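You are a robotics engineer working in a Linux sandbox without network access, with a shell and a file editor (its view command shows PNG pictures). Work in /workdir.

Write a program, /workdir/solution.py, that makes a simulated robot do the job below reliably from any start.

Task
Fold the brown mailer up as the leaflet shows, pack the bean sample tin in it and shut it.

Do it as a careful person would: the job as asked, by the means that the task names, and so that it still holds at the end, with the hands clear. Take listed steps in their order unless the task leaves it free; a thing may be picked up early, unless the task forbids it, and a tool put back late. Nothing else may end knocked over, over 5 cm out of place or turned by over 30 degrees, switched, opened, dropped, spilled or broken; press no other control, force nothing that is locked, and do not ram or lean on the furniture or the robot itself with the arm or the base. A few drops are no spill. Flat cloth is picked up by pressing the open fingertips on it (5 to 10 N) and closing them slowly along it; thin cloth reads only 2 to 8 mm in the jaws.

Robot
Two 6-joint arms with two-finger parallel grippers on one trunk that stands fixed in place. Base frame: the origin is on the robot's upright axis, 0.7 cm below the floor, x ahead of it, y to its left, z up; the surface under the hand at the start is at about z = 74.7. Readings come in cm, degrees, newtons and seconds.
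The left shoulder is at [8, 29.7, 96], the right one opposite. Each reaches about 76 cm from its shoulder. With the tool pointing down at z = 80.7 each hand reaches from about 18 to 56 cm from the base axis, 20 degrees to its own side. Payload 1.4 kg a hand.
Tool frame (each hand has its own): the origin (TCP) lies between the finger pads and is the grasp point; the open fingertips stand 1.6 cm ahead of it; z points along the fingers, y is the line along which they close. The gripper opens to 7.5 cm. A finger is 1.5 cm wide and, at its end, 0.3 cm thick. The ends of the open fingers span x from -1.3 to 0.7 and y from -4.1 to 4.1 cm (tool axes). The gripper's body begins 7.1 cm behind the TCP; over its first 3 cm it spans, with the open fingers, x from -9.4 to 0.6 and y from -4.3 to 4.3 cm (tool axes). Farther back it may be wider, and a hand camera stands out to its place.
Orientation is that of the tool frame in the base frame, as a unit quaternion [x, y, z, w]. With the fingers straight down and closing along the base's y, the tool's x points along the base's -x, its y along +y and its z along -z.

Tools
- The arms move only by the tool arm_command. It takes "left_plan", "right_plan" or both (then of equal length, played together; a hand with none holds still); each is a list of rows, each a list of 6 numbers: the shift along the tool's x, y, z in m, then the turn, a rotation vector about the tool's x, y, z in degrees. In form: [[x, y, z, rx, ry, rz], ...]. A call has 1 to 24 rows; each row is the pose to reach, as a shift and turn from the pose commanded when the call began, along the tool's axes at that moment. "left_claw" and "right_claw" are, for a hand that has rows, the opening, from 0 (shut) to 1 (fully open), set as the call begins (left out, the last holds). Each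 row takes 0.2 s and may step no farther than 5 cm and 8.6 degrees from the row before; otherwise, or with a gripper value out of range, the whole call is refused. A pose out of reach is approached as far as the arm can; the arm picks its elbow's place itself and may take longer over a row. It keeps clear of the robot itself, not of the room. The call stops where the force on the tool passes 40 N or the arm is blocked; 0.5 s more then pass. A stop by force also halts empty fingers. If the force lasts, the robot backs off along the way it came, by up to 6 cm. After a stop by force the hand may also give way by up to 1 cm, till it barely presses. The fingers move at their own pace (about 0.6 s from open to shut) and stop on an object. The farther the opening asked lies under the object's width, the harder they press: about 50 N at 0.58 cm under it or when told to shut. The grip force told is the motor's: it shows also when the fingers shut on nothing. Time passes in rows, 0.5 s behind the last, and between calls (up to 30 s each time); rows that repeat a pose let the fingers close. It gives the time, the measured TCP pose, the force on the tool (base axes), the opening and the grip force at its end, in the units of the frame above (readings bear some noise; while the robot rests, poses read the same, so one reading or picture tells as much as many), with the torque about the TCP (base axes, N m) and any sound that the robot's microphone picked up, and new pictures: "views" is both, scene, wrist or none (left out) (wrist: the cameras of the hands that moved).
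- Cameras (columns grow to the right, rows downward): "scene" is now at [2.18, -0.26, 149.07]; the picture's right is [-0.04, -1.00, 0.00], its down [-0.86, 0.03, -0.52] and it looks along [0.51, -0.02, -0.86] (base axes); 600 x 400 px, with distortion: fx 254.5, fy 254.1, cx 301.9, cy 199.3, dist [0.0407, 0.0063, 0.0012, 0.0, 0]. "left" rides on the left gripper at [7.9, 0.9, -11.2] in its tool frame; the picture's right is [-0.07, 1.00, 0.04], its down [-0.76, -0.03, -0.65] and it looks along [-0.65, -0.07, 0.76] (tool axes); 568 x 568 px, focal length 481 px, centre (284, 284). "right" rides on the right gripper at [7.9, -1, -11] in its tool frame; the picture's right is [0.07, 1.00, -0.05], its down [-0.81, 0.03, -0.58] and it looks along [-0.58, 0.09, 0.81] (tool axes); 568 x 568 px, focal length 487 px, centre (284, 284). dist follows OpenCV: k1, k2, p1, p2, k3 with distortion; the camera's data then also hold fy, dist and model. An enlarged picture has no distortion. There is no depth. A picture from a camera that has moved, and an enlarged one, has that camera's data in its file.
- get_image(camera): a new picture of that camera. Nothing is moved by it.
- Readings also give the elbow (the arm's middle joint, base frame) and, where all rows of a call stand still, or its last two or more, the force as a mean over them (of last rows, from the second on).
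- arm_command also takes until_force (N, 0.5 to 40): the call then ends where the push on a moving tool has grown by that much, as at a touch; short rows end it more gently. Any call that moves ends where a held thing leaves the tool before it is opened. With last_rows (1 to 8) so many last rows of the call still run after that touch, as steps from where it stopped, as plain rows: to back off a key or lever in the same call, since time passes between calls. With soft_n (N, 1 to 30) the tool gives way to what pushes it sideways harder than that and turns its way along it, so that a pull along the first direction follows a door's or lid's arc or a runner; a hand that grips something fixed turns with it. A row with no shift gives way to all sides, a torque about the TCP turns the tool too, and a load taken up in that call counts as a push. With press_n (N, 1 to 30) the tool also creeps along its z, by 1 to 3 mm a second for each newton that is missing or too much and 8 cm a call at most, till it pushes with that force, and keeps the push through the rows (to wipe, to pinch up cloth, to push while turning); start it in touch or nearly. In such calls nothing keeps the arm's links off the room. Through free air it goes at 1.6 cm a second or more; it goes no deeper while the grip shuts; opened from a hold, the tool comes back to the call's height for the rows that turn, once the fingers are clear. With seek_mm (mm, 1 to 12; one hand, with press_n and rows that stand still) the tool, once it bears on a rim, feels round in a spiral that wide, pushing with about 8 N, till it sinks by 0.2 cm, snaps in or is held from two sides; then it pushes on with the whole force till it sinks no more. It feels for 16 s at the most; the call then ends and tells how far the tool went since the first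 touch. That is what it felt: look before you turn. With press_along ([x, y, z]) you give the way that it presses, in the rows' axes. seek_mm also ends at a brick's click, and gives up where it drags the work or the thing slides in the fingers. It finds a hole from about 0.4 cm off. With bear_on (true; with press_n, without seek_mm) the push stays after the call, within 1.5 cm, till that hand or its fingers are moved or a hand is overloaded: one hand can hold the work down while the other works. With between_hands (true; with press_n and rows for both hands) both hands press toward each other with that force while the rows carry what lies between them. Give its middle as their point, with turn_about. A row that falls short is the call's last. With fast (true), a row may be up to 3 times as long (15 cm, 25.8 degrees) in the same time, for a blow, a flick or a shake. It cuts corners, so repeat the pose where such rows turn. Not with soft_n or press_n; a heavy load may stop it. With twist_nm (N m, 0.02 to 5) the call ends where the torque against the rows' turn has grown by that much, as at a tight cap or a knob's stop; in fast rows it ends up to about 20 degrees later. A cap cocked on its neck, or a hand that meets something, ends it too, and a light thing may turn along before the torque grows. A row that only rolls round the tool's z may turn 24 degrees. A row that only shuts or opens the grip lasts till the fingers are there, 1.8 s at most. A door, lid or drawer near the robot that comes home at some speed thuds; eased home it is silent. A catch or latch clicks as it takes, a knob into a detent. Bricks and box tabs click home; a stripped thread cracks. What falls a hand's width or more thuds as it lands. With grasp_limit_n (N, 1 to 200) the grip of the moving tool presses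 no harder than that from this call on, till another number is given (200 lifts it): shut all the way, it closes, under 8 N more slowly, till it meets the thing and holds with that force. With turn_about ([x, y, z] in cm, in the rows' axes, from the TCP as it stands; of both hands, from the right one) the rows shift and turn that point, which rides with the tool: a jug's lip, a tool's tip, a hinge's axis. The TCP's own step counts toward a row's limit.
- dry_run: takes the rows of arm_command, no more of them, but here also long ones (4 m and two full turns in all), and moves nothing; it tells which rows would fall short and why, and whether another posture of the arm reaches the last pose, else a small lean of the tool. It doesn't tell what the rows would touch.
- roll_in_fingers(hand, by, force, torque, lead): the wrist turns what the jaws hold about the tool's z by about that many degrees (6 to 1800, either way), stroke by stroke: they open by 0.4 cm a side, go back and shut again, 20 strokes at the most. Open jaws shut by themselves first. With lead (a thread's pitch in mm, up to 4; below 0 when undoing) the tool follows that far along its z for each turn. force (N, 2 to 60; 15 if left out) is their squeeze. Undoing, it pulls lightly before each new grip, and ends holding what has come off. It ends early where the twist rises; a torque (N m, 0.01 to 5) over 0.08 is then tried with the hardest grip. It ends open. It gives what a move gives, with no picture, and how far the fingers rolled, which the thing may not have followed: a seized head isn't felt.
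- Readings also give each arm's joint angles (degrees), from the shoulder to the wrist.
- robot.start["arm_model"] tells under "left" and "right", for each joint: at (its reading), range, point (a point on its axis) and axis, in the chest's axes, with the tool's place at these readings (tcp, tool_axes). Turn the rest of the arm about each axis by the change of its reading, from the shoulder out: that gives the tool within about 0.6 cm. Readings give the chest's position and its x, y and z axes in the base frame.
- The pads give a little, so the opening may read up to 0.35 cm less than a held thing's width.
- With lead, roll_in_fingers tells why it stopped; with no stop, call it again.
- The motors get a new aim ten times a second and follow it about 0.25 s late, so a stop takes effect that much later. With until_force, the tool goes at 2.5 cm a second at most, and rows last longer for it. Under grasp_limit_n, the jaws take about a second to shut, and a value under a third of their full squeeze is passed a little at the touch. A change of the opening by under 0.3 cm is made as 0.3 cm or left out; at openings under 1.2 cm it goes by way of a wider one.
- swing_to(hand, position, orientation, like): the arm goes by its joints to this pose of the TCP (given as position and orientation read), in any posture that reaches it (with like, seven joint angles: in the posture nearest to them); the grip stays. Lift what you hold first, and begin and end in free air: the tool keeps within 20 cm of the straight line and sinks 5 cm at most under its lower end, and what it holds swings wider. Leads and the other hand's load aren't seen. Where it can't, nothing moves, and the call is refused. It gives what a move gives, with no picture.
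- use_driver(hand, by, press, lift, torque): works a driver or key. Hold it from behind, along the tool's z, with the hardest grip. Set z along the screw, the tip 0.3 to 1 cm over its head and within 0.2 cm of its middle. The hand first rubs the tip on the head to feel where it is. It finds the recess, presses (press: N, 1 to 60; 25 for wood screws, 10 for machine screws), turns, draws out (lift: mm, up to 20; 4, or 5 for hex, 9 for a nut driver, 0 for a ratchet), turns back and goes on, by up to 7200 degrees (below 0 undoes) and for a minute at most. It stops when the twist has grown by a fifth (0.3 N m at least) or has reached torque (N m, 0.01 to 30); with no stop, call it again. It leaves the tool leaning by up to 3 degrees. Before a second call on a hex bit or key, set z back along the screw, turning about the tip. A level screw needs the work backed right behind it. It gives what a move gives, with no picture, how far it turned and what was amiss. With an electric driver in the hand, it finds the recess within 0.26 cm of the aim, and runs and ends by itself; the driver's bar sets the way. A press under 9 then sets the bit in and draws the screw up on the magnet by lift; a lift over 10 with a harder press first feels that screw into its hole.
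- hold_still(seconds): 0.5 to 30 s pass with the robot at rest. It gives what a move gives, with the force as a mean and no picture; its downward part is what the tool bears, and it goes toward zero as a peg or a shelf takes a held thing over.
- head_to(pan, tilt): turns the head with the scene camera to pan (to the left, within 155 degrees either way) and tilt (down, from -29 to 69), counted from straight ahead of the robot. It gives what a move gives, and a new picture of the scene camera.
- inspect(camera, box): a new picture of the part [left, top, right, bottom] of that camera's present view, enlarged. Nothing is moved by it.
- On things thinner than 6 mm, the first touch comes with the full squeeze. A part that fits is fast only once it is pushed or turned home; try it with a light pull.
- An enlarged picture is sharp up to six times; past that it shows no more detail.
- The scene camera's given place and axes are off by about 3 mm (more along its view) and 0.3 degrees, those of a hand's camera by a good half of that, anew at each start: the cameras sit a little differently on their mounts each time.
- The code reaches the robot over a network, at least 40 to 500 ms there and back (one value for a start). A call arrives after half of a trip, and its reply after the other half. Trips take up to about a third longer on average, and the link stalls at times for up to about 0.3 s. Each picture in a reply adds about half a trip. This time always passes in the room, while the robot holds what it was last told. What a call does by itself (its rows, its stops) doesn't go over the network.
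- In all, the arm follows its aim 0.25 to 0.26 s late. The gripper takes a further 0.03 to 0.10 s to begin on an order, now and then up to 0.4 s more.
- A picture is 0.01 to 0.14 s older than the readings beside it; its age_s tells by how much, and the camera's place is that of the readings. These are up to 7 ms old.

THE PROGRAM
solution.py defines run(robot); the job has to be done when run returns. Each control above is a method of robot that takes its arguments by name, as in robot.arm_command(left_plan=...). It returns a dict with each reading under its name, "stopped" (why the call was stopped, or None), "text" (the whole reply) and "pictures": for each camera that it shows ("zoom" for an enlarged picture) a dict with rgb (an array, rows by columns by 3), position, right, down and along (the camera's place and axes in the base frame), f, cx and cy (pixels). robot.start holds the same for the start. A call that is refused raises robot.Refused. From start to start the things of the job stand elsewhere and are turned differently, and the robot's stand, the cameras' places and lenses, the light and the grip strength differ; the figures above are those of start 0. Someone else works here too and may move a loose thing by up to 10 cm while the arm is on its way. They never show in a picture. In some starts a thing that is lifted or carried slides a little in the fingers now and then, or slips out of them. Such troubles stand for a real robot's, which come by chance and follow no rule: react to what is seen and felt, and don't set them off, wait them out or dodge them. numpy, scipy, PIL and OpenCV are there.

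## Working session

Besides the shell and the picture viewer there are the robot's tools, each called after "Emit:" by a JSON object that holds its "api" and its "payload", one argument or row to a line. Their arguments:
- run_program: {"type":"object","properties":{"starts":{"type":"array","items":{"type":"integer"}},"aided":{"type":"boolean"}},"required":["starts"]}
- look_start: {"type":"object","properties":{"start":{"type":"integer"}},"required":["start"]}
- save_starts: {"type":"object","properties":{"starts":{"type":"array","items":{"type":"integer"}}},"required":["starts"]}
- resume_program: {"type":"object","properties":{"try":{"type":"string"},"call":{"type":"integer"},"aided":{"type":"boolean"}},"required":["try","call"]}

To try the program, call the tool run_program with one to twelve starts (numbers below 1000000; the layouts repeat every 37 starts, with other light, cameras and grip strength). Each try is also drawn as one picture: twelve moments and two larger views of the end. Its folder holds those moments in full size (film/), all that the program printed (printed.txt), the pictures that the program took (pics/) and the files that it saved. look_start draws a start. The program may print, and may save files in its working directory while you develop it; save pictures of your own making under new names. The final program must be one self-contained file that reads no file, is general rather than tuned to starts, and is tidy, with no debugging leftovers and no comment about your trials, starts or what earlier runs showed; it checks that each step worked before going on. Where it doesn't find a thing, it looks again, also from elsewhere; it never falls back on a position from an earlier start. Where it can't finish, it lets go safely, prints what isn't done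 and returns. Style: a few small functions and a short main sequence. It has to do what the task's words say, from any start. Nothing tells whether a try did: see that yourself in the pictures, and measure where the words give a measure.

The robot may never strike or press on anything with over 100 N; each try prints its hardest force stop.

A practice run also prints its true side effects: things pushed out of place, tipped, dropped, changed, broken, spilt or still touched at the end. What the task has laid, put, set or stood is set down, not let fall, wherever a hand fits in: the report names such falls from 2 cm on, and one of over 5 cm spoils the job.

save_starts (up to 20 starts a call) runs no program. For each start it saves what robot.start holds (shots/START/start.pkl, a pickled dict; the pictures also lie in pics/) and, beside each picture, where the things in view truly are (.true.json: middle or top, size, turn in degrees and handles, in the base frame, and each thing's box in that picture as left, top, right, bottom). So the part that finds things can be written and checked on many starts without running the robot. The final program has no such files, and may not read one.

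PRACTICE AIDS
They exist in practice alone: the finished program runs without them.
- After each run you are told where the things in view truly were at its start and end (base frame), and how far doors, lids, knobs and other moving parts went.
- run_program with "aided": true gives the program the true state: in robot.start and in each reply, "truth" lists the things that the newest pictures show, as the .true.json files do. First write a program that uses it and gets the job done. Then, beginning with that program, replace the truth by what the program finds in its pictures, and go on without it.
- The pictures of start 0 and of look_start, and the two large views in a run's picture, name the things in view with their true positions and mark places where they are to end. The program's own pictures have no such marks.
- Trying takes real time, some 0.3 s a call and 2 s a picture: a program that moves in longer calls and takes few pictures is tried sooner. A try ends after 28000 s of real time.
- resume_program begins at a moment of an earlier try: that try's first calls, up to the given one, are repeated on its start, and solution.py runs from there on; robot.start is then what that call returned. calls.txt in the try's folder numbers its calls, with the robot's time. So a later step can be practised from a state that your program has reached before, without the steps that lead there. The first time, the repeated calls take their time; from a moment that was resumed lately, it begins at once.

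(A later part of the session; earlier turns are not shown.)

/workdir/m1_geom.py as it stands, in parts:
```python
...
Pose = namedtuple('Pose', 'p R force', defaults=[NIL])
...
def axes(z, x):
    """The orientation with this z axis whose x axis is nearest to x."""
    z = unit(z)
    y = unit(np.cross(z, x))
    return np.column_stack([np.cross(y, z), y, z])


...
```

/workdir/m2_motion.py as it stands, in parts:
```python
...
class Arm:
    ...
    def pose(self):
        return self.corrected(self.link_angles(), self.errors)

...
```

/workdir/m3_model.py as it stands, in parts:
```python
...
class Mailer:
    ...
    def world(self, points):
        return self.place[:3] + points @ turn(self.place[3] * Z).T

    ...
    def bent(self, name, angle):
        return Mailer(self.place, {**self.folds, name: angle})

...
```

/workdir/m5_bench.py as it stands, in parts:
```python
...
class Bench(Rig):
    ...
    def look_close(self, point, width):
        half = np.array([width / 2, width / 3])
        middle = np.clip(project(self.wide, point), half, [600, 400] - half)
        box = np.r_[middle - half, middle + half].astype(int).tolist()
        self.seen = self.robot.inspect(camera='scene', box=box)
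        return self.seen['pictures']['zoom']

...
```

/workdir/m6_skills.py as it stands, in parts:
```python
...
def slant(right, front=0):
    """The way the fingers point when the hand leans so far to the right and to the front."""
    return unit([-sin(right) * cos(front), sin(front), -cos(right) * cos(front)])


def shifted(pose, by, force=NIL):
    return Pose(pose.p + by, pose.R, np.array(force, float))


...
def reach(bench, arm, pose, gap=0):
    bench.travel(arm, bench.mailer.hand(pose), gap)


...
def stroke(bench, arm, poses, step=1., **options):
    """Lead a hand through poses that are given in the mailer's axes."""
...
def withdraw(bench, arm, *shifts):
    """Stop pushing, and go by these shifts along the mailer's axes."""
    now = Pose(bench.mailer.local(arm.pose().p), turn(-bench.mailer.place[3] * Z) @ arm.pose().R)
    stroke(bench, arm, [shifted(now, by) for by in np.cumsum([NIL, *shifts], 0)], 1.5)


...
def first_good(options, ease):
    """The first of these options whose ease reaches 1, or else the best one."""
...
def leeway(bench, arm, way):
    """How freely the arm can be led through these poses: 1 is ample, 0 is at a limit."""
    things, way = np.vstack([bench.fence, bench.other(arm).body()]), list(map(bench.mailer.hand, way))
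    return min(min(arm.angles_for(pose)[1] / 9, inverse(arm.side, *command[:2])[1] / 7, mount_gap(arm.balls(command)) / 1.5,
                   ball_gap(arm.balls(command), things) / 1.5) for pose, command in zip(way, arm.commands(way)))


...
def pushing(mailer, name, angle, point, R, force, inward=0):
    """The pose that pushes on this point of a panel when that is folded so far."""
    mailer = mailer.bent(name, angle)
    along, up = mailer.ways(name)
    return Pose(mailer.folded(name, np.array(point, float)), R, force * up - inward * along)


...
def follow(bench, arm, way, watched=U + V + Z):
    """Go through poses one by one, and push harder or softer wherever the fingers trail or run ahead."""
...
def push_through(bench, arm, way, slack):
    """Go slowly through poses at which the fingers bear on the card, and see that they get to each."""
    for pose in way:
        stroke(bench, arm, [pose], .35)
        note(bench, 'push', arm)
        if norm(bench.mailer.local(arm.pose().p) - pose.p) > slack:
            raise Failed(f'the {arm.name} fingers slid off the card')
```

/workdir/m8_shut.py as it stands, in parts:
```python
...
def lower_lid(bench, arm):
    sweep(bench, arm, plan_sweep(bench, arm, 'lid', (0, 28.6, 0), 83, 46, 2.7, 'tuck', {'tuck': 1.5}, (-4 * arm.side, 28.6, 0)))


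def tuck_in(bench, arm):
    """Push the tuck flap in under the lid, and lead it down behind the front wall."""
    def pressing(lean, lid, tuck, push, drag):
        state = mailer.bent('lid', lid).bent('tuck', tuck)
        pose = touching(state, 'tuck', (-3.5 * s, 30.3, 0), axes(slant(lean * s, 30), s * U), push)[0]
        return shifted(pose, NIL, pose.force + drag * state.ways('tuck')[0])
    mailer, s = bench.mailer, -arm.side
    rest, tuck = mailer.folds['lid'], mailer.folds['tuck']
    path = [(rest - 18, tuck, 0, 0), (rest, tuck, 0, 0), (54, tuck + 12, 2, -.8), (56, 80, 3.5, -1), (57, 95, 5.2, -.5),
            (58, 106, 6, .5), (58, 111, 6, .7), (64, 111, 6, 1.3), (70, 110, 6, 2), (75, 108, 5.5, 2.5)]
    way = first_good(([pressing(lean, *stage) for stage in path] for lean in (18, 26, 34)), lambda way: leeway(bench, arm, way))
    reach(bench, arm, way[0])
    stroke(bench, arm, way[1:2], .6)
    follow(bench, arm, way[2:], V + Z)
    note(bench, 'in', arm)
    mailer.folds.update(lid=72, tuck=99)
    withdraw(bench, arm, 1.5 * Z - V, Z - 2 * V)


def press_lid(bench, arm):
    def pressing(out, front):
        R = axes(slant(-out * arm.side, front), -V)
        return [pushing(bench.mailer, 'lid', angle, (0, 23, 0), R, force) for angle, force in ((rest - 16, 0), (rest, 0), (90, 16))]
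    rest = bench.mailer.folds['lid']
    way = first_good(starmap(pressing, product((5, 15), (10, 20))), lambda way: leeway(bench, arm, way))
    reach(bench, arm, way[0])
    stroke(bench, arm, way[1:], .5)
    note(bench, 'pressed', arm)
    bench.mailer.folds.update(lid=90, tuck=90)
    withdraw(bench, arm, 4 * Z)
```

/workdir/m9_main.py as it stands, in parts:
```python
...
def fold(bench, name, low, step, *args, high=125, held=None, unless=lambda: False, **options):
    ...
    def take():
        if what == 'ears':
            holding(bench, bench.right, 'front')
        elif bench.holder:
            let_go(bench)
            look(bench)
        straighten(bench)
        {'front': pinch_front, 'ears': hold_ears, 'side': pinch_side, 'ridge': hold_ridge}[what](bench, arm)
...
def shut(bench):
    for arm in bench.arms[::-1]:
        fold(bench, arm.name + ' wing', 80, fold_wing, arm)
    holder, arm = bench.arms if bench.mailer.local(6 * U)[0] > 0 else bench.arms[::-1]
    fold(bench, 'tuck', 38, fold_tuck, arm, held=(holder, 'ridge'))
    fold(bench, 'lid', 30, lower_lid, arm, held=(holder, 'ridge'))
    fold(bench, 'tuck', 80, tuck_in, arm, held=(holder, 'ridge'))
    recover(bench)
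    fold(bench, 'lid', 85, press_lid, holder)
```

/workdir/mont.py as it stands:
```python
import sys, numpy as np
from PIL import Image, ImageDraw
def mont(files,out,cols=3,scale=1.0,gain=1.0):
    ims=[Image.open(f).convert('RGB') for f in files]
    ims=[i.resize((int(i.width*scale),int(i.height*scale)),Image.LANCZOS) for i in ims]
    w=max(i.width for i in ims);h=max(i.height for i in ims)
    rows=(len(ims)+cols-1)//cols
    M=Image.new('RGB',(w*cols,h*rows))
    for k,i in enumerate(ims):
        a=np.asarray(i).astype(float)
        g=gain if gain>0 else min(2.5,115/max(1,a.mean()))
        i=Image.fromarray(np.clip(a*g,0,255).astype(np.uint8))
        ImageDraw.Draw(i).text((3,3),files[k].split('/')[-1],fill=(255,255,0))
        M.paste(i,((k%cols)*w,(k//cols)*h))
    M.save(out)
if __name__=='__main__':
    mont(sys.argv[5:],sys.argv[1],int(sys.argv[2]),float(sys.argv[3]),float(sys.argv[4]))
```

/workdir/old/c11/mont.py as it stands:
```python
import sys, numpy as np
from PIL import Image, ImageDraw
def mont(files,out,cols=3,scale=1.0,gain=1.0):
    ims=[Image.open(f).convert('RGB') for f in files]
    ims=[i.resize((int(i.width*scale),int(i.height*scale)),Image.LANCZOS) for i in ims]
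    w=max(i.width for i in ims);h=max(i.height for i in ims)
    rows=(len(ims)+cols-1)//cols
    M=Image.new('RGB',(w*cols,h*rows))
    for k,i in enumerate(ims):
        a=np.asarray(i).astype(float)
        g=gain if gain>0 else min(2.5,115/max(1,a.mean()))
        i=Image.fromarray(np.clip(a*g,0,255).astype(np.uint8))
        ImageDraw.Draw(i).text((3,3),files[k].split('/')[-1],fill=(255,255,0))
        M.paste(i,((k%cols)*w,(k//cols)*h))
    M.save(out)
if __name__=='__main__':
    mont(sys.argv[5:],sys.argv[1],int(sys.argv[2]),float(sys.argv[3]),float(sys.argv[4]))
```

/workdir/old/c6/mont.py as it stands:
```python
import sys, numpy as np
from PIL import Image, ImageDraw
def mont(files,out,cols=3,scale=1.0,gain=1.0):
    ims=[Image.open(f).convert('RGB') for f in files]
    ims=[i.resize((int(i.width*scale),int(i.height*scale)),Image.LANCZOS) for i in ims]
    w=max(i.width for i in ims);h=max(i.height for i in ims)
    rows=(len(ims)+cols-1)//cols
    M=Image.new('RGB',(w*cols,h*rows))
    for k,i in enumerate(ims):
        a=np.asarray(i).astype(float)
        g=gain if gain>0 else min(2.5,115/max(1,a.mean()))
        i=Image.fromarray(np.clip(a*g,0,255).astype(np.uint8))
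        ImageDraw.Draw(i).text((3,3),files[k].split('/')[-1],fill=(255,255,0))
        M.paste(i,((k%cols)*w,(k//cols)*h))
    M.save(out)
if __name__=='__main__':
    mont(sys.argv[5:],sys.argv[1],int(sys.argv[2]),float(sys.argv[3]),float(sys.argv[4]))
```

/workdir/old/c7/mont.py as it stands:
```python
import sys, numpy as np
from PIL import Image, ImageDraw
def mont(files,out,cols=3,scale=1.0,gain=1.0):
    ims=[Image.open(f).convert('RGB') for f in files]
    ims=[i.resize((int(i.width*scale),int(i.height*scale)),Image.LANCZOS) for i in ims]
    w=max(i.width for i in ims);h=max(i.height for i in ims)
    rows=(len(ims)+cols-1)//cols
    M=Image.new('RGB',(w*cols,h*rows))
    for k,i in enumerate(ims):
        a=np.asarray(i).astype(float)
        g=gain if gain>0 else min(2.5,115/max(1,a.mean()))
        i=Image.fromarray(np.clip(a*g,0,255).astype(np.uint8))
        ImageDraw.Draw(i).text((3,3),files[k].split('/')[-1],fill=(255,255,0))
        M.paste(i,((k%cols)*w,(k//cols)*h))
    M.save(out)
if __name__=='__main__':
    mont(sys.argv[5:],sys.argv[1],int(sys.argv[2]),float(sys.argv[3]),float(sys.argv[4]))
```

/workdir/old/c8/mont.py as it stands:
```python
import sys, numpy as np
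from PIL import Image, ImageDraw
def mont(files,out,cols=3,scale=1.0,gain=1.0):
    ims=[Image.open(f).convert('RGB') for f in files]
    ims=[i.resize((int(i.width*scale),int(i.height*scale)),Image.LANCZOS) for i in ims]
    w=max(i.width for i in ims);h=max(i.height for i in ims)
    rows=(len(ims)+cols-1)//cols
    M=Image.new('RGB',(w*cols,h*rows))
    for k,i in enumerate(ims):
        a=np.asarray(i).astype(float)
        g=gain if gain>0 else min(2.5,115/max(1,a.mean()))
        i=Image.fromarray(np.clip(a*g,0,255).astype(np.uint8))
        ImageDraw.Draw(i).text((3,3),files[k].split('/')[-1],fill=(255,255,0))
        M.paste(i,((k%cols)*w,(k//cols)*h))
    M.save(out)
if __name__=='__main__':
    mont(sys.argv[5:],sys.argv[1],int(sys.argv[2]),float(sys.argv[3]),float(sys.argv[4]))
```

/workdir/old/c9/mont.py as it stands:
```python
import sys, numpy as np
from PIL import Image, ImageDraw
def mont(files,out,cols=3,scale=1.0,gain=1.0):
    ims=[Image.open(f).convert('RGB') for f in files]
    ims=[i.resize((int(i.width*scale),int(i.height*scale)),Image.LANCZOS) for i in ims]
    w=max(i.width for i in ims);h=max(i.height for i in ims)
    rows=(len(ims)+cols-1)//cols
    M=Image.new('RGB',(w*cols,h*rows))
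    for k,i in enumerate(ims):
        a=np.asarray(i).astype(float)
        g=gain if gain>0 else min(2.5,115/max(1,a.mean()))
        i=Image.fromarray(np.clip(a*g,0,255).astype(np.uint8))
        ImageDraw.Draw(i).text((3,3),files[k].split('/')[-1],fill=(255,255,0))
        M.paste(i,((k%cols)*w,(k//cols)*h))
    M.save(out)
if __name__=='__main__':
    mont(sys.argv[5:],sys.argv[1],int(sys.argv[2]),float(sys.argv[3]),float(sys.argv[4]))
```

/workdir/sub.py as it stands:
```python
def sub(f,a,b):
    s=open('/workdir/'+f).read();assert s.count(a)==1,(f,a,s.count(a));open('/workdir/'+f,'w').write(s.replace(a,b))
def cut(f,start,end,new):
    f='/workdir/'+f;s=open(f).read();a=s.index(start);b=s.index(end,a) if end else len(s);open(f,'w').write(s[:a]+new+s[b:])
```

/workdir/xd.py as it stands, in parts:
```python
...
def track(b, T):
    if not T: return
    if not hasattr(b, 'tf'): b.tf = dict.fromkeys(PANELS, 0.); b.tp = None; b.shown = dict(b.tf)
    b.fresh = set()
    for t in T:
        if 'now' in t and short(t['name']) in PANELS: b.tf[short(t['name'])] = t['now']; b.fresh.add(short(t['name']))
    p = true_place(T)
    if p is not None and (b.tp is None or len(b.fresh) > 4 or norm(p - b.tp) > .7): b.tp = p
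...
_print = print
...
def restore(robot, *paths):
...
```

Emit:
{"api": "resume_program", "payload": {
  "try": "098_start3",
  "call": 424,
  "aided": true
}}

```text
start 3: the program ran to its end; ended at 1759 s after 269 calls; force stops 0; side effects: roast box right roll is still touched; picture: runs/101_start3/film.png
truly, at the start (base frame, cm): brown mailer middle [37.5, -1.5, 75.0], turned -86.0 degrees; bean sample tin middle [57.6, -26.7, 76.5], turned -24.0 degrees; brown mailer inside top [37.9, -1.5, 75.1], turned -86.0 degrees; brown mailer right inner wall middle [38.9, -22.4, 75.0], turned to 0.0 degrees (shut 90.0, open 0.0); brown mailer right wall top middle [38.6, -18.9, 75.0], turned to 0.0 degrees (shut 90.0, open 0.0); brown mailer right outer wall middle [38.4, -15.5, 75.0], turned to 0.0 degrees (shut 90.0, open 0.0); brown mailer right front ear middle [28.7, -15.6, 75.0], turned to -0.0 degrees (shut 90.0, open 0.0); brown mailer left front ear middle [26.9, 11.3, 75.0], turned to -0.0 degrees (shut 90.0, open 0.0); brown mailer front wall middle [27.7, -2.2, 75.0], turned to 0.0 degrees (shut 90.0, open 0.0); brown mailer right back ear middle [48.0, -14.3, 75.0], turned to 0.0 degrees (shut 90.0, open 0.0); brown mailer left outer wall middle [36.5, 12.5, 75.0], turned to 0.0 degrees (shut 90.0, open 0.0); brown mailer left wall top middle [36.3, 15.9, 75.0], turned to 0.0 degrees (shut 90.0, open 0.0); brown mailer left inner wall middle [36.1, 19.4, 75.0], turned to 0.0 degrees (shut 90.0, open 0.0); brown mailer left back ear middle [46.2, 12.6, 75.0], turned to 0.0 degrees (shut 90.0, open 0.0); brown mailer back wall middle [47.3, -0.8, 75.0], turned to -0.0 degrees (shut 90.0, open 0.0); brown mailer right lid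 wing middle [57.8, -12.2, 75.0], turned to 0.0 degrees (shut 90.0, open 0.0)
truly, at the end (base frame, cm): brown mailer middle [42.5, 0.4, 75.0], turned -87.0 degrees; bean sample tin middle [42.0, 0.9, 76.8], turned 93.0 degrees; brown mailer inside top [42.9, 0.4, 75.1], turned -87.0 degrees; brown mailer right wall top middle [43.1, -10.1, 81.3], turned to 92.1 degrees (shut 90.0, open 0.0); brown mailer right lid wing middle [43.4, -9.2, 84.4], turned to 91.8 degrees (shut 90.0, open 0.0); brown mailer right outer wall middle [43.1, -10.4, 78.2], turned to 89.6 degrees (shut 90.0, open 0.0); brown mailer right inner wall middle [43.1, -9.7, 78.2], turned to 87.3 degrees (shut 90.0, open 0.0); brown mailer right front ear middle [39.4, -10.3, 78.1], turned to 89.6 degrees (shut 90.0, open 0.0); brown mailer lid middle [44.6, 0.5, 86.0], turned to 44.5 degrees (shut 90.0, open 0.0); brown mailer back wall middle [49.1, 0.8, 78.2], turned to 89.6 degrees (shut 90.0, open 0.0); brown mailer tuck flap middle [37.5, 0.1, 89.6], turned to 66.5 degrees (shut 90.0, open 0.0); brown mailer front wall middle [35.8, 0.0, 78.1], turned to 89.4 degrees (shut 90.0, open 0.0); brown mailer left lid wing middle [42.3, 10.2, 84.4], turned to 87.5 degrees (shut 90.0, open 0.0); brown mailer left wall top middle [41.8, 10.9, 81.3], turned to 92.3 degrees (shut 90.0, open 0.0); brown mailer left inner wall middle [41.8, 10.5, 78.2], turned to 87.0 degrees (shut 90.0, open 0.0); brown mailer left back ear middle [45.5, 11.1, 78.0], turned to 89.6 degrees (shut 90.0, open 0.0)
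truly, parts that move: brown mailer right inner wall turns from 90 (shut) to 0 (open) degrees: 0 at the start, 0 to 111.3 on the way, 87.3 at the end; brown mailer right wall top turns from 90 (shut) to 0 (open) degrees: 0 at the start, 0 to 121.3 on the way, 92.1 at the end; brown mailer right outer wall turns from 90 (shut) to 0 (open) degrees: 0 at the start, 0 to 90.4 on the way, 89.6 at the end; brown mailer right front ear turns from 90 (shut) to 0 (open) degrees: -0 at the start, -0.3 to 167 on the way, 89.6 at the end; brown mailer left front ear turns from 90 (shut) to 0 (open) degrees: -0 at the start, -0 to 168.6 on the way, 89.6 at the end; brown mailer front wall turns from 90 (shut) to 0 (open) degrees: 0 at the start, 0 to 92 on the way, 89.4 at the end; brown mailer right back ear turns from 90 (shut) to 0 (open) degrees: 0 at the start, -1.2 to 159.8 on the way, 89.6 at the end; brown mailer left outer wall turns from 90 (shut) to 0 (open) degrees: 0 at the start, 0 to 90.5 on the way, 89.6 at the end
Trying to pack the tin: the tin is not where it was
EXC KeyError('dev stop at fold the tuck') [('main', 1975), ('shut', 1853), ('fold', 1756), ('ensure', 1727), ('begin', 1927)]
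END 1824s
```

```bash
cd /workdir && ./ft 101 3 | grep -v 'plan\|cycle'; T=1 ./ft 101 3 'in r\|in l' | tail -12;  T=1 ./ft 098 12 '714 tuck' | head -10; ls runs/101_start3/pics | tail -4
```

```text
from 098_start3/c424 .1274456264653652
## 424 roll 1011s
 434 up r tip [12.1 -2 7.5] err [-.2 0 .1] m40 Router=90 
 435 push r tip [11.3 -2.3 7.5] err [-.4 -.3 .1] m40 Rtop=12 Rinner=9 
 436 push r tip [10.5 -2.4 7.3] err [-.7 -.4 .1] m40 Rtop=26 Rinner=12 
 437 push r tip [9.7 -2.4 6.5] err [-.7 -.4 -.2] m41 Rtop=49 
 438 push r tip [9.5 -2.3 5.8] err [-.6 -.3 -.3] m43 Rtop=68 
 442 out r tip [16.8 -2.7 2.5] err [2.4 -.7 -2.2] m43 Router=13 Rtop=121 Rinner=7 RbackE=86 
 443 creased r tip [17 -2 6.4] err [.2 0 -.1] m45 Router=40 Rtop=64 Rinner=2 
 448 push r tip [8.9 -1.2 6.3] err [-.1 -.2 .1] m43 Router=90 RbackE=90 
 449 push r tip [8.4 -1.2 6] err [-.1 -.2 -.2] m48 Rtop=70 Rinner=10 
 450 push r tip [8.4 -1.4 5.6] err [.2 -.4 -.2] m55 Rtop=74 Rinner=19 
 451 push r tip [8.5 -1.3 3.1] err [-.7 -.8 -.4] m62 front=91 back=87 Rtop=82 Rinner=48 
 452 around r tip [8.8 2.1 1.9] err [-1 -.4 .1] m44 Rtop=98 
 453 shut .88 r tip [10.2 2.8 2.1] err [-.3 .3 .3] m43 MOVED [.2 .3 0 1.1] back=86 Rtop=69 Rinner=111 LbackE=100 LfrontE=104 
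 >> heard: click, click
 459 off 3.03 91.3 87.5 89.6 91.7 87.7 clicks 2
 LOOK 0 moved [.1 .3 1.3] back=88 Rtop=92 Rinner=88 LbackE=94 LfrontE=92 
## 465 lock the left wall 1112s
## 465 left outer 1112s
## 465 hold the side 1112s
 470 pinched .88 r tip [10.5 -1.3 2.6] err [0 0 .1] m65 front=91 
 471 side .88 r tip [10.5 -1.3 2.5] err [0 0 0] m65 
 LOOK 1 moved [0 0 -0] 
 475 under l tip [-21.4 -2.1 1.5] err [0 -.1 .1] m35 MOVED [.1 0 3.7 .5] tilt 7 
 477 lowered l tip [-20.9 -1.5 1.6] err [.2 .1 .2] m35 MOVED [.1 0 .3 -.1] tilt 2 Louter=12 Ltop=7 Linner=6 
 484 top l tip [-10.2 -1.7 10.2] err [0 .3 -.1] m43 MOVED [0 -.1 .2 .2] tilt 1 Louter=90 
 LOOK 2 moved [0 -.1 0] Louter=43 Ltop=1 Linner=1 
## 487 roll 1192s
 497 up l tip [-12.2 -2.3 7.3] err [.1 -.3 -.1] m32 Louter=90 
 498 push l tip [-11.4 -2.3 7.3] err [.3 -.3 -.1] m32 Ltop=13 Linner=9 
 499 push l tip [-10.8 -2.3 7.1] err [.4 -.3 -.1] m33 Ltop=27 
 500 push l tip [-10 -2.3 6.2] err [.4 -.3 -.4] m34 Ltop=58 
 501 push l tip [-9.9 -2.3 5.7] err [.2 -.3 -.4] m37 Ltop=77 
 505 out l tip [-13.7 -2.2 5.2] err [.7 -.2 .5] m37 Louter=56 Ltop=105 Linner=5 LbackE=86 LfrontE=89 
 506 creased l tip [-16.9 -1.9 6.4] err [-.1 .1 -.1] m37 Louter=50 Ltop=58 Linner=2 
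 511 push l tip [-8.9 -1 6.4] err [.1 0 .2] m37 Louter=90 Ltop=64 LbackE=90 
 512 push l tip [-8.4 -1 5.9] err [.2 0 -.2] m43 Ltop=79 
 513 push l tip [-8.3 -1.6 4.8] err [0 -.6 -1] m52 Ltop=98 Linner=7 
 514 push l tip [-8.3 -1 3.1] err [.9 -.5 -.4] m61 Linner=30 
 515 around l tip [-8.7 1.5 1.4] err [1.1 -1 -.4] m45 Linner=48 
 516 shut .88 l tip [-10.3 1.9 1.7] err [.2 -.6 -.1] m43 Ltop=70 Linner=110 
 >> heard: click, click
 522 off 2.99 89.9 ?89.0 89.6 92.4 86.9 clicks 4
 LOOK 3 moved [.1 -.2 -.4] back=89 Ltop=92 Linner=87 
## 532 pack the tin 1322s
 tin [57.2 -26.3 75.1 155.9] None
Trying to pack the tin: the tin is not where it was
 LOOK 4 moved [0 0 -.1] 
## 541 pack the tin 1334s
 tin [62.5 -31.7 75.1 156.4] [62.7 -31.7 75.1 156.7]
 551 put 5.47 r tip [-.8 -.3 2.1] err [.2 -.3 .5] m59 
 LOOK 5 moved [0 0 -0] front=90 
## 558 right wing 1369s
 hold [-4 -.5] [.2 .4 -.9] [.1 -.9 -.4] -20 1.0
 579 top r tip [5.9 6.8 12.3] err [.2 .1 0] m40 back=87 Rwing=164 
 LOOK 6 moved [0 0 .2] back=89 lid=-2 Rwing=92 
## 586 left wing 1450s
 hold [2 -.5] [-.5 .2 -.9] [.9 .1 -.5] -20 .9
 607 top l tip [-6 6.5 12] err [-.3 .2 -.2] m21 back=87 lid=-8 Lwing=155 
 LOOK 7 moved [0 0 -0] back=89 lid=-2 Lwing=87 
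## 615 tuck 1542s
## 615 hold the ridge 1542s
 618 ridge r tip [10.3 .9 6] err [.2 -.6 -.6] m60 
 LOOK 8 moved [0 0 0] 
 623 pinched .20 l tip [-6.9 6 22.1] err [-.1 .2 -.1] m11 lid=3 
 625 top l tip [-6.8 6.2 19.1] err [0 .2 -.1] m6 back=87 lid=-6 tuck=96 
 LOOK 9 moved [0 0 0] back=89 lid=-2 tuck=50 
## 630 lid 1597s
 643 top l tip [.7 -8.3 6.2] err [.7 -.1 .1] m44 back=91 lid=67 tuck=86 
 LOOK 10 moved [0 0 0] back=90 lid=29 tuck=50 
## 647 lid 1659s
 656 top l tip [-.8 -8.1 6.1] err [-.1 .1 0] m46 back=91 lid=77 tuck=72 
 LOOK 11 moved [0 0 -.3] back=90 lid=45 tuck=50 
## 660 tuck 1714s
 671 in l tip [3.2 -5.3 5.6] err [-.3 .9 .4] m55 back=89 lid=70 tuck=114 
 LOOK 12 moved [0 0 -.2] lid=36 tuck=63 
## 676 tuck 1766s
 687 in l tip [3.3 -5.4 5.7] err [-.2 .8 .4] m55 lid=72 tuck=114 
 LOOK 13 moved [0 0 -0] lid=44 tuck=66 
 LOOK 12 moved [0 0 -.2] lid=36 tuck=63 
## 676 tuck 1766s
 680 ~ x[0 -.5 -.1] l tip [3.6 -6.9 11.5] err [.1 .5 .1] m58 lid=55 tuck=79 
 681 ~ x[0 -.9 -.1] l tip [3.5 -6.8 10.6] err [0 .6 -0] m58 lid=58 tuck=84 
 682 ~ x[0 -1.3 .1] l tip [3.4 -6.2 9.4] err [-.1 .4 -.2] m58 lid=60 tuck=99 
 683 ~ x[0 -1.7 .2] l tip [3.4 -5.5 9] err [-.1 .4 -.1] m58 lid=61 tuck=109 
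 684 ~ x[0 -1.8 .3] l tip [3.3 -5.4 8.9] err [-.2 .2 -.1] m58 lid=61 tuck=111 
 685 ~ x[0 -2.2 .3] l tip [3.4 -5.5 7.6] err [-.1 .4 -0] m57 lid=68 tuck=113 
 686 ~ x[0 -2.5 .6] l tip [3.3 -5.7 6.1] err [-.2 .4 -.3] m56 lid=71 tuck=111 
 687 ~ x[0 -3.2 .2] l tip [3.3 -5.4 5.7] err [-.2 .8 .4] m55 lid=72 tuck=114 
 687 in l tip [3.3 -5.4 5.7] err [-.2 .8 .4] m55 lid=72 tuck=114 
 LOOK 13 moved [0 0 -0] lid=44 tuck=66 
755_zoom.json
755_zoom.png
756_scene.json
756_scene.png
```

```bash
cd /workdir && cat > e.py <<'E'
from sub import *
cut('m8_shut.py','def tuck_in(','def press_lid','''def tuck_in(bench, arm):
    """With one finger push the tuck flap in behind the front wall, and with the other bring the lid down."""
    def closing(lean):
        def hand(front):
            return axes(slant(lean * s, front), s * U)
        way = [pushing(mailer.bent('lid', lid), 'tuck', tuck, (-3 * s, 30.2, -.1), hand(30), push, -drag)
               for lid, tuck, push, drag in path]
        way += [Pose(np.array([-3 * s, v, z]), hand(front), push * V - down * Z) for v, z, front, push, down in
                ((-5.9, 7, 18, 1.5, 3), (-6.4, 7, 7, -.5, 4), (-7.6, 6.6, 0, 0, 6), (-7.6, 6.6, 0, 0, 11))]
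        return [shifted(pose, 2.5 * pose.R[:, 1] * np.sign(pose.R[1, 1]), pose.force) for pose in way]
    mailer, s = bench.mailer, -arm.side
    rest, tuck = mailer.folds['lid'], mailer.folds['tuck']
    path = [(rest - 14, tuck - 8, 0, 0), (rest, tuck, 0, 0), (rest / 2 + 28, tuck + 10, 1.4, 0), (54, 78, 2.7, 0), (57, 95, 4, .6),
            (58, 103, 4.3, 1.2), (59, 108, 4.3, 1.6), (64, 108.5, 4.2, 2), (69, 107, 3.6, 2)]
    way = first_good(map(closing, (18, 26, 34, 42)), lambda way: leeway(bench, arm, way))
    reach(bench, arm, way[0], 5)
    stroke(bench, arm, way[1:2], .6)
    follow(bench, arm, way[2:-4], V + Z)
    push_through(bench, arm, way[-4:], 1.6)
    mailer.folds.update(lid=90, tuck=90)
    withdraw(bench, arm, 4 * Z)


''')
sub('m8_shut.py','83, 46, 2.7','68, 26, 2.7')
sub('m9_main.py',"""'lid', 30, lower_lid""","""'lid', 15, lower_lid""")
sub('m9_main.py',"""fold(bench, 'tuck', 80, tuck_in""","""fold(bench, 'lid', 68, tuck_in""")
E
python e.py; V=tuck_in python t3.py 1 4 21; cat > x7.py <<'E'
def main(robot):
    b=restore(robot,'101_start3/c630','098_start12/c683');L,R=b.arms
    shut(b)
    for k in range(3):
        b.take(b.robot.hold_still(seconds=20));b.look_close(b.mailer.world(3 * V + 5 * Z), 100);track(b,b.seen['truth']);_print(b.tf['lid'],b.tf['tuck'],b.tf['back'],b.tf['front'])
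E
./mk x7.py
```

```text
== [ 41.   11.   74.9 -93.6]
== [ 41.   -8.   73.5 -87. ]
fold_tuck l LIMl4 2.1@80
== [ 43.    7.   74.3 -86.9]
== [ 43.    0.   74.7 -93.8]
fold_tuck l LIMl4 3.1@80
```

Emit:
{"api": "resume_program", "payload": {
  "try": "101_start3",
  "call": 630,
  "aided": true
}}

```text
start 3: the program ran to its end; ended at 1746 s after 44 calls; force stops 0; side effects: none; picture: runs/102_start3/film.png
truly, at the start (base frame, cm): brown mailer middle [37.5, -1.5, 75.0], turned -86.0 degrees; bean sample tin middle [57.6, -26.7, 76.5], turned -24.0 degrees; brown mailer inside top [37.9, -1.5, 75.1], turned -86.0 degrees; brown mailer right inner wall middle [38.9, -22.4, 75.0], turned to 0.0 degrees (shut 90.0, open 0.0); brown mailer right wall top middle [38.6, -18.9, 75.0], turned to 0.0 degrees (shut 90.0, open 0.0); brown mailer right outer wall middle [38.4, -15.5, 75.0], turned to 0.0 degrees (shut 90.0, open 0.0); brown mailer right front ear middle [28.7, -15.6, 75.0], turned to -0.0 degrees (shut 90.0, open 0.0); brown mailer left front ear middle [26.9, 11.3, 75.0], turned to -0.0 degrees (shut 90.0, open 0.0); brown mailer front wall middle [27.7, -2.2, 75.0], turned to 0.0 degrees (shut 90.0, open 0.0); brown mailer right back ear middle [48.0, -14.3, 75.0], turned to 0.0 degrees (shut 90.0, open 0.0); brown mailer left outer wall middle [36.5, 12.5, 75.0], turned to 0.0 degrees (shut 90.0, open 0.0); brown mailer left wall top middle [36.3, 15.9, 75.0], turned to 0.0 degrees (shut 90.0, open 0.0); brown mailer left inner wall middle [36.1, 19.4, 75.0], turned to 0.0 degrees (shut 90.0, open 0.0); brown mailer left back ear middle [46.2, 12.6, 75.0], turned to 0.0 degrees (shut 90.0, open 0.0); brown mailer back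 wall middle [47.3, -0.8, 75.0], turned to -0.0 degrees (shut 90.0, open 0.0); brown mailer right lid wing middle [57.8, -12.2, 75.0], turned to 0.0 degrees (shut 90.0, open 0.0)
truly, at the end (base frame, cm): brown mailer middle [42.5, 0.4, 75.0], turned -86.0 degrees; brown mailer inside top [42.9, 0.4, 75.1], turned -86.0 degrees
truly, parts that move: brown mailer right inner wall turns from 90 (shut) to 0 (open) degrees: 0 at the start, 0 to 111.3 on the way, 87.4 at the end; brown mailer right wall top turns from 90 (shut) to 0 (open) degrees: 0 at the start, 0 to 121.3 on the way, 92 at the end; brown mailer right outer wall turns from 90 (shut) to 0 (open) degrees: 0 at the start, 0 to 90.4 on the way, 89.6 at the end; brown mailer right front ear turns from 90 (shut) to 0 (open) degrees: -0 at the start, -0 to 91.5 on the way, 89.6 at the end; brown mailer left front ear turns from 90 (shut) to 0 (open) degrees: -0 at the start, -0 to 103.5 on the way, 89.6 at the end; brown mailer front wall turns from 90 (shut) to 0 (open) degrees: 0 at the start, 0 to 92 on the way, 89.5 at the end; brown mailer right back ear turns from 90 (shut) to 0 (open) degrees: 0 at the start, 0 to 90.1 on the way, 89.6 at the end; brown mailer left outer wall turns from 90 (shut) to 0 (open) degrees: 0 at the start, 0 to 90.5 on the way, 89.6 at the end
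90.0 89.5 90.0 89.5
90.0 89.5 90.0 89.5
90.0 89.5 90.0 89.5
END 699s
```

```bash
cd /workdir && T=1 ./ft 102 3 | grep -v 'plan' | sed 's/ m[0-9]* / /'; ls runs/102_start3/pics | tail -4; python mont.py o.png 1 1 1 $(ls runs/102_start3/pics/*zoom.png | tail -1)
```

```text
from 101_start3/c630 .14429729488533843
## 630 lid 553s
 635 ~ x[-.1 0 .2] l tip [-3.8 3.8 21.1] err [.2 0 -.2] back=91 lid=5 
 636 ~ x[.2 .1 .6] l tip [-3.8 .4 19.5] err [-.4 -.1 -.5] back=91 lid=17 tuck=61 
 637 ~ x[1.1 0 .9] l tip [-3.5 -2.2 18] err [-1.1 .2 -.3] back=91 lid=28 tuck=64 
 638 ~ x[1.6 .2 1.1] l tip [-2 -5 15.7] err [-.5 -.2 -.2] back=91 lid=36 tuck=70 
 639 ~ x[1.7 .2 1.2] l tip [-.7 -6.7 12.9] err [-.1 0 -.2] back=91 lid=44 tuck=80 
 640 ~ x[1.5 -.1 1] l tip [.2 -7.4 10.2] err [.2 .4 .3] back=91 lid=51 tuck=89 
 641 ~ x[1.4 -.2 .9] l tip [.2 -7.6 10] err [.2 .1 .1] back=91 lid=53 tuck=87 
 641 top l tip [.2 -7.6 10] err [.2 .1 .1] back=91 lid=53 tuck=87 
 LOOK 0 moved [0 0 -.3] back=90 lid=24 tuck=50 
## 645 lid 606s
 650 ~ x[0 -.1 .1] l tip [3.1 -3.8 17] err [.1 .1 -.2] back=91 lid=44 tuck=54 
 651 ~ x[0 0 .3] l tip [3.1 -5.2 12.5] err [.1 -.1 -.2] back=91 lid=58 tuck=70 
 652 ~ x[0 .3 .6] l tip [3.1 -4.7 10.7] err [.1 -.4 -.4] back=91 lid=63 tuck=88 
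 653 ~ x[0 .5 .9] l tip [3.1 -4.1 10.3] err [.1 -.3 -.3] lid=65 tuck=97 
 654 ~ x[0 .6 .9] l tip [3.1 -3.6 10.2] err [.1 0 -.1] lid=65 tuck=106 
 655 ~ x[0 .6 1] l tip [3.1 -3.7 9] err [.1 0 -.1] lid=70 tuck=108 
 656 ~ x[0 .4 1.1] l tip [3.1 -3.8 8] err [.1 .1 -0] lid=75 tuck=108 
 657 push l tip [3.1 -3.9 7.8] err [.1 -.3 -.1] lid=78 tuck=98 
 658 push l tip [3.1 -3.9 7.1] err [.1 0 -.3] lid=86 tuck=93 
 659 push l tip [3.1 -3.9 6.8] err [.1 1.2 .2] lid=90 tuck=90 
 660 push l tip [3.2 -4.2 6.8] err [.2 .9 .2] 
 LOOK 1 moved [0 0 -.2] 
739_zoom.json
739_zoom.png
740_scene.json
740_scene.png
```

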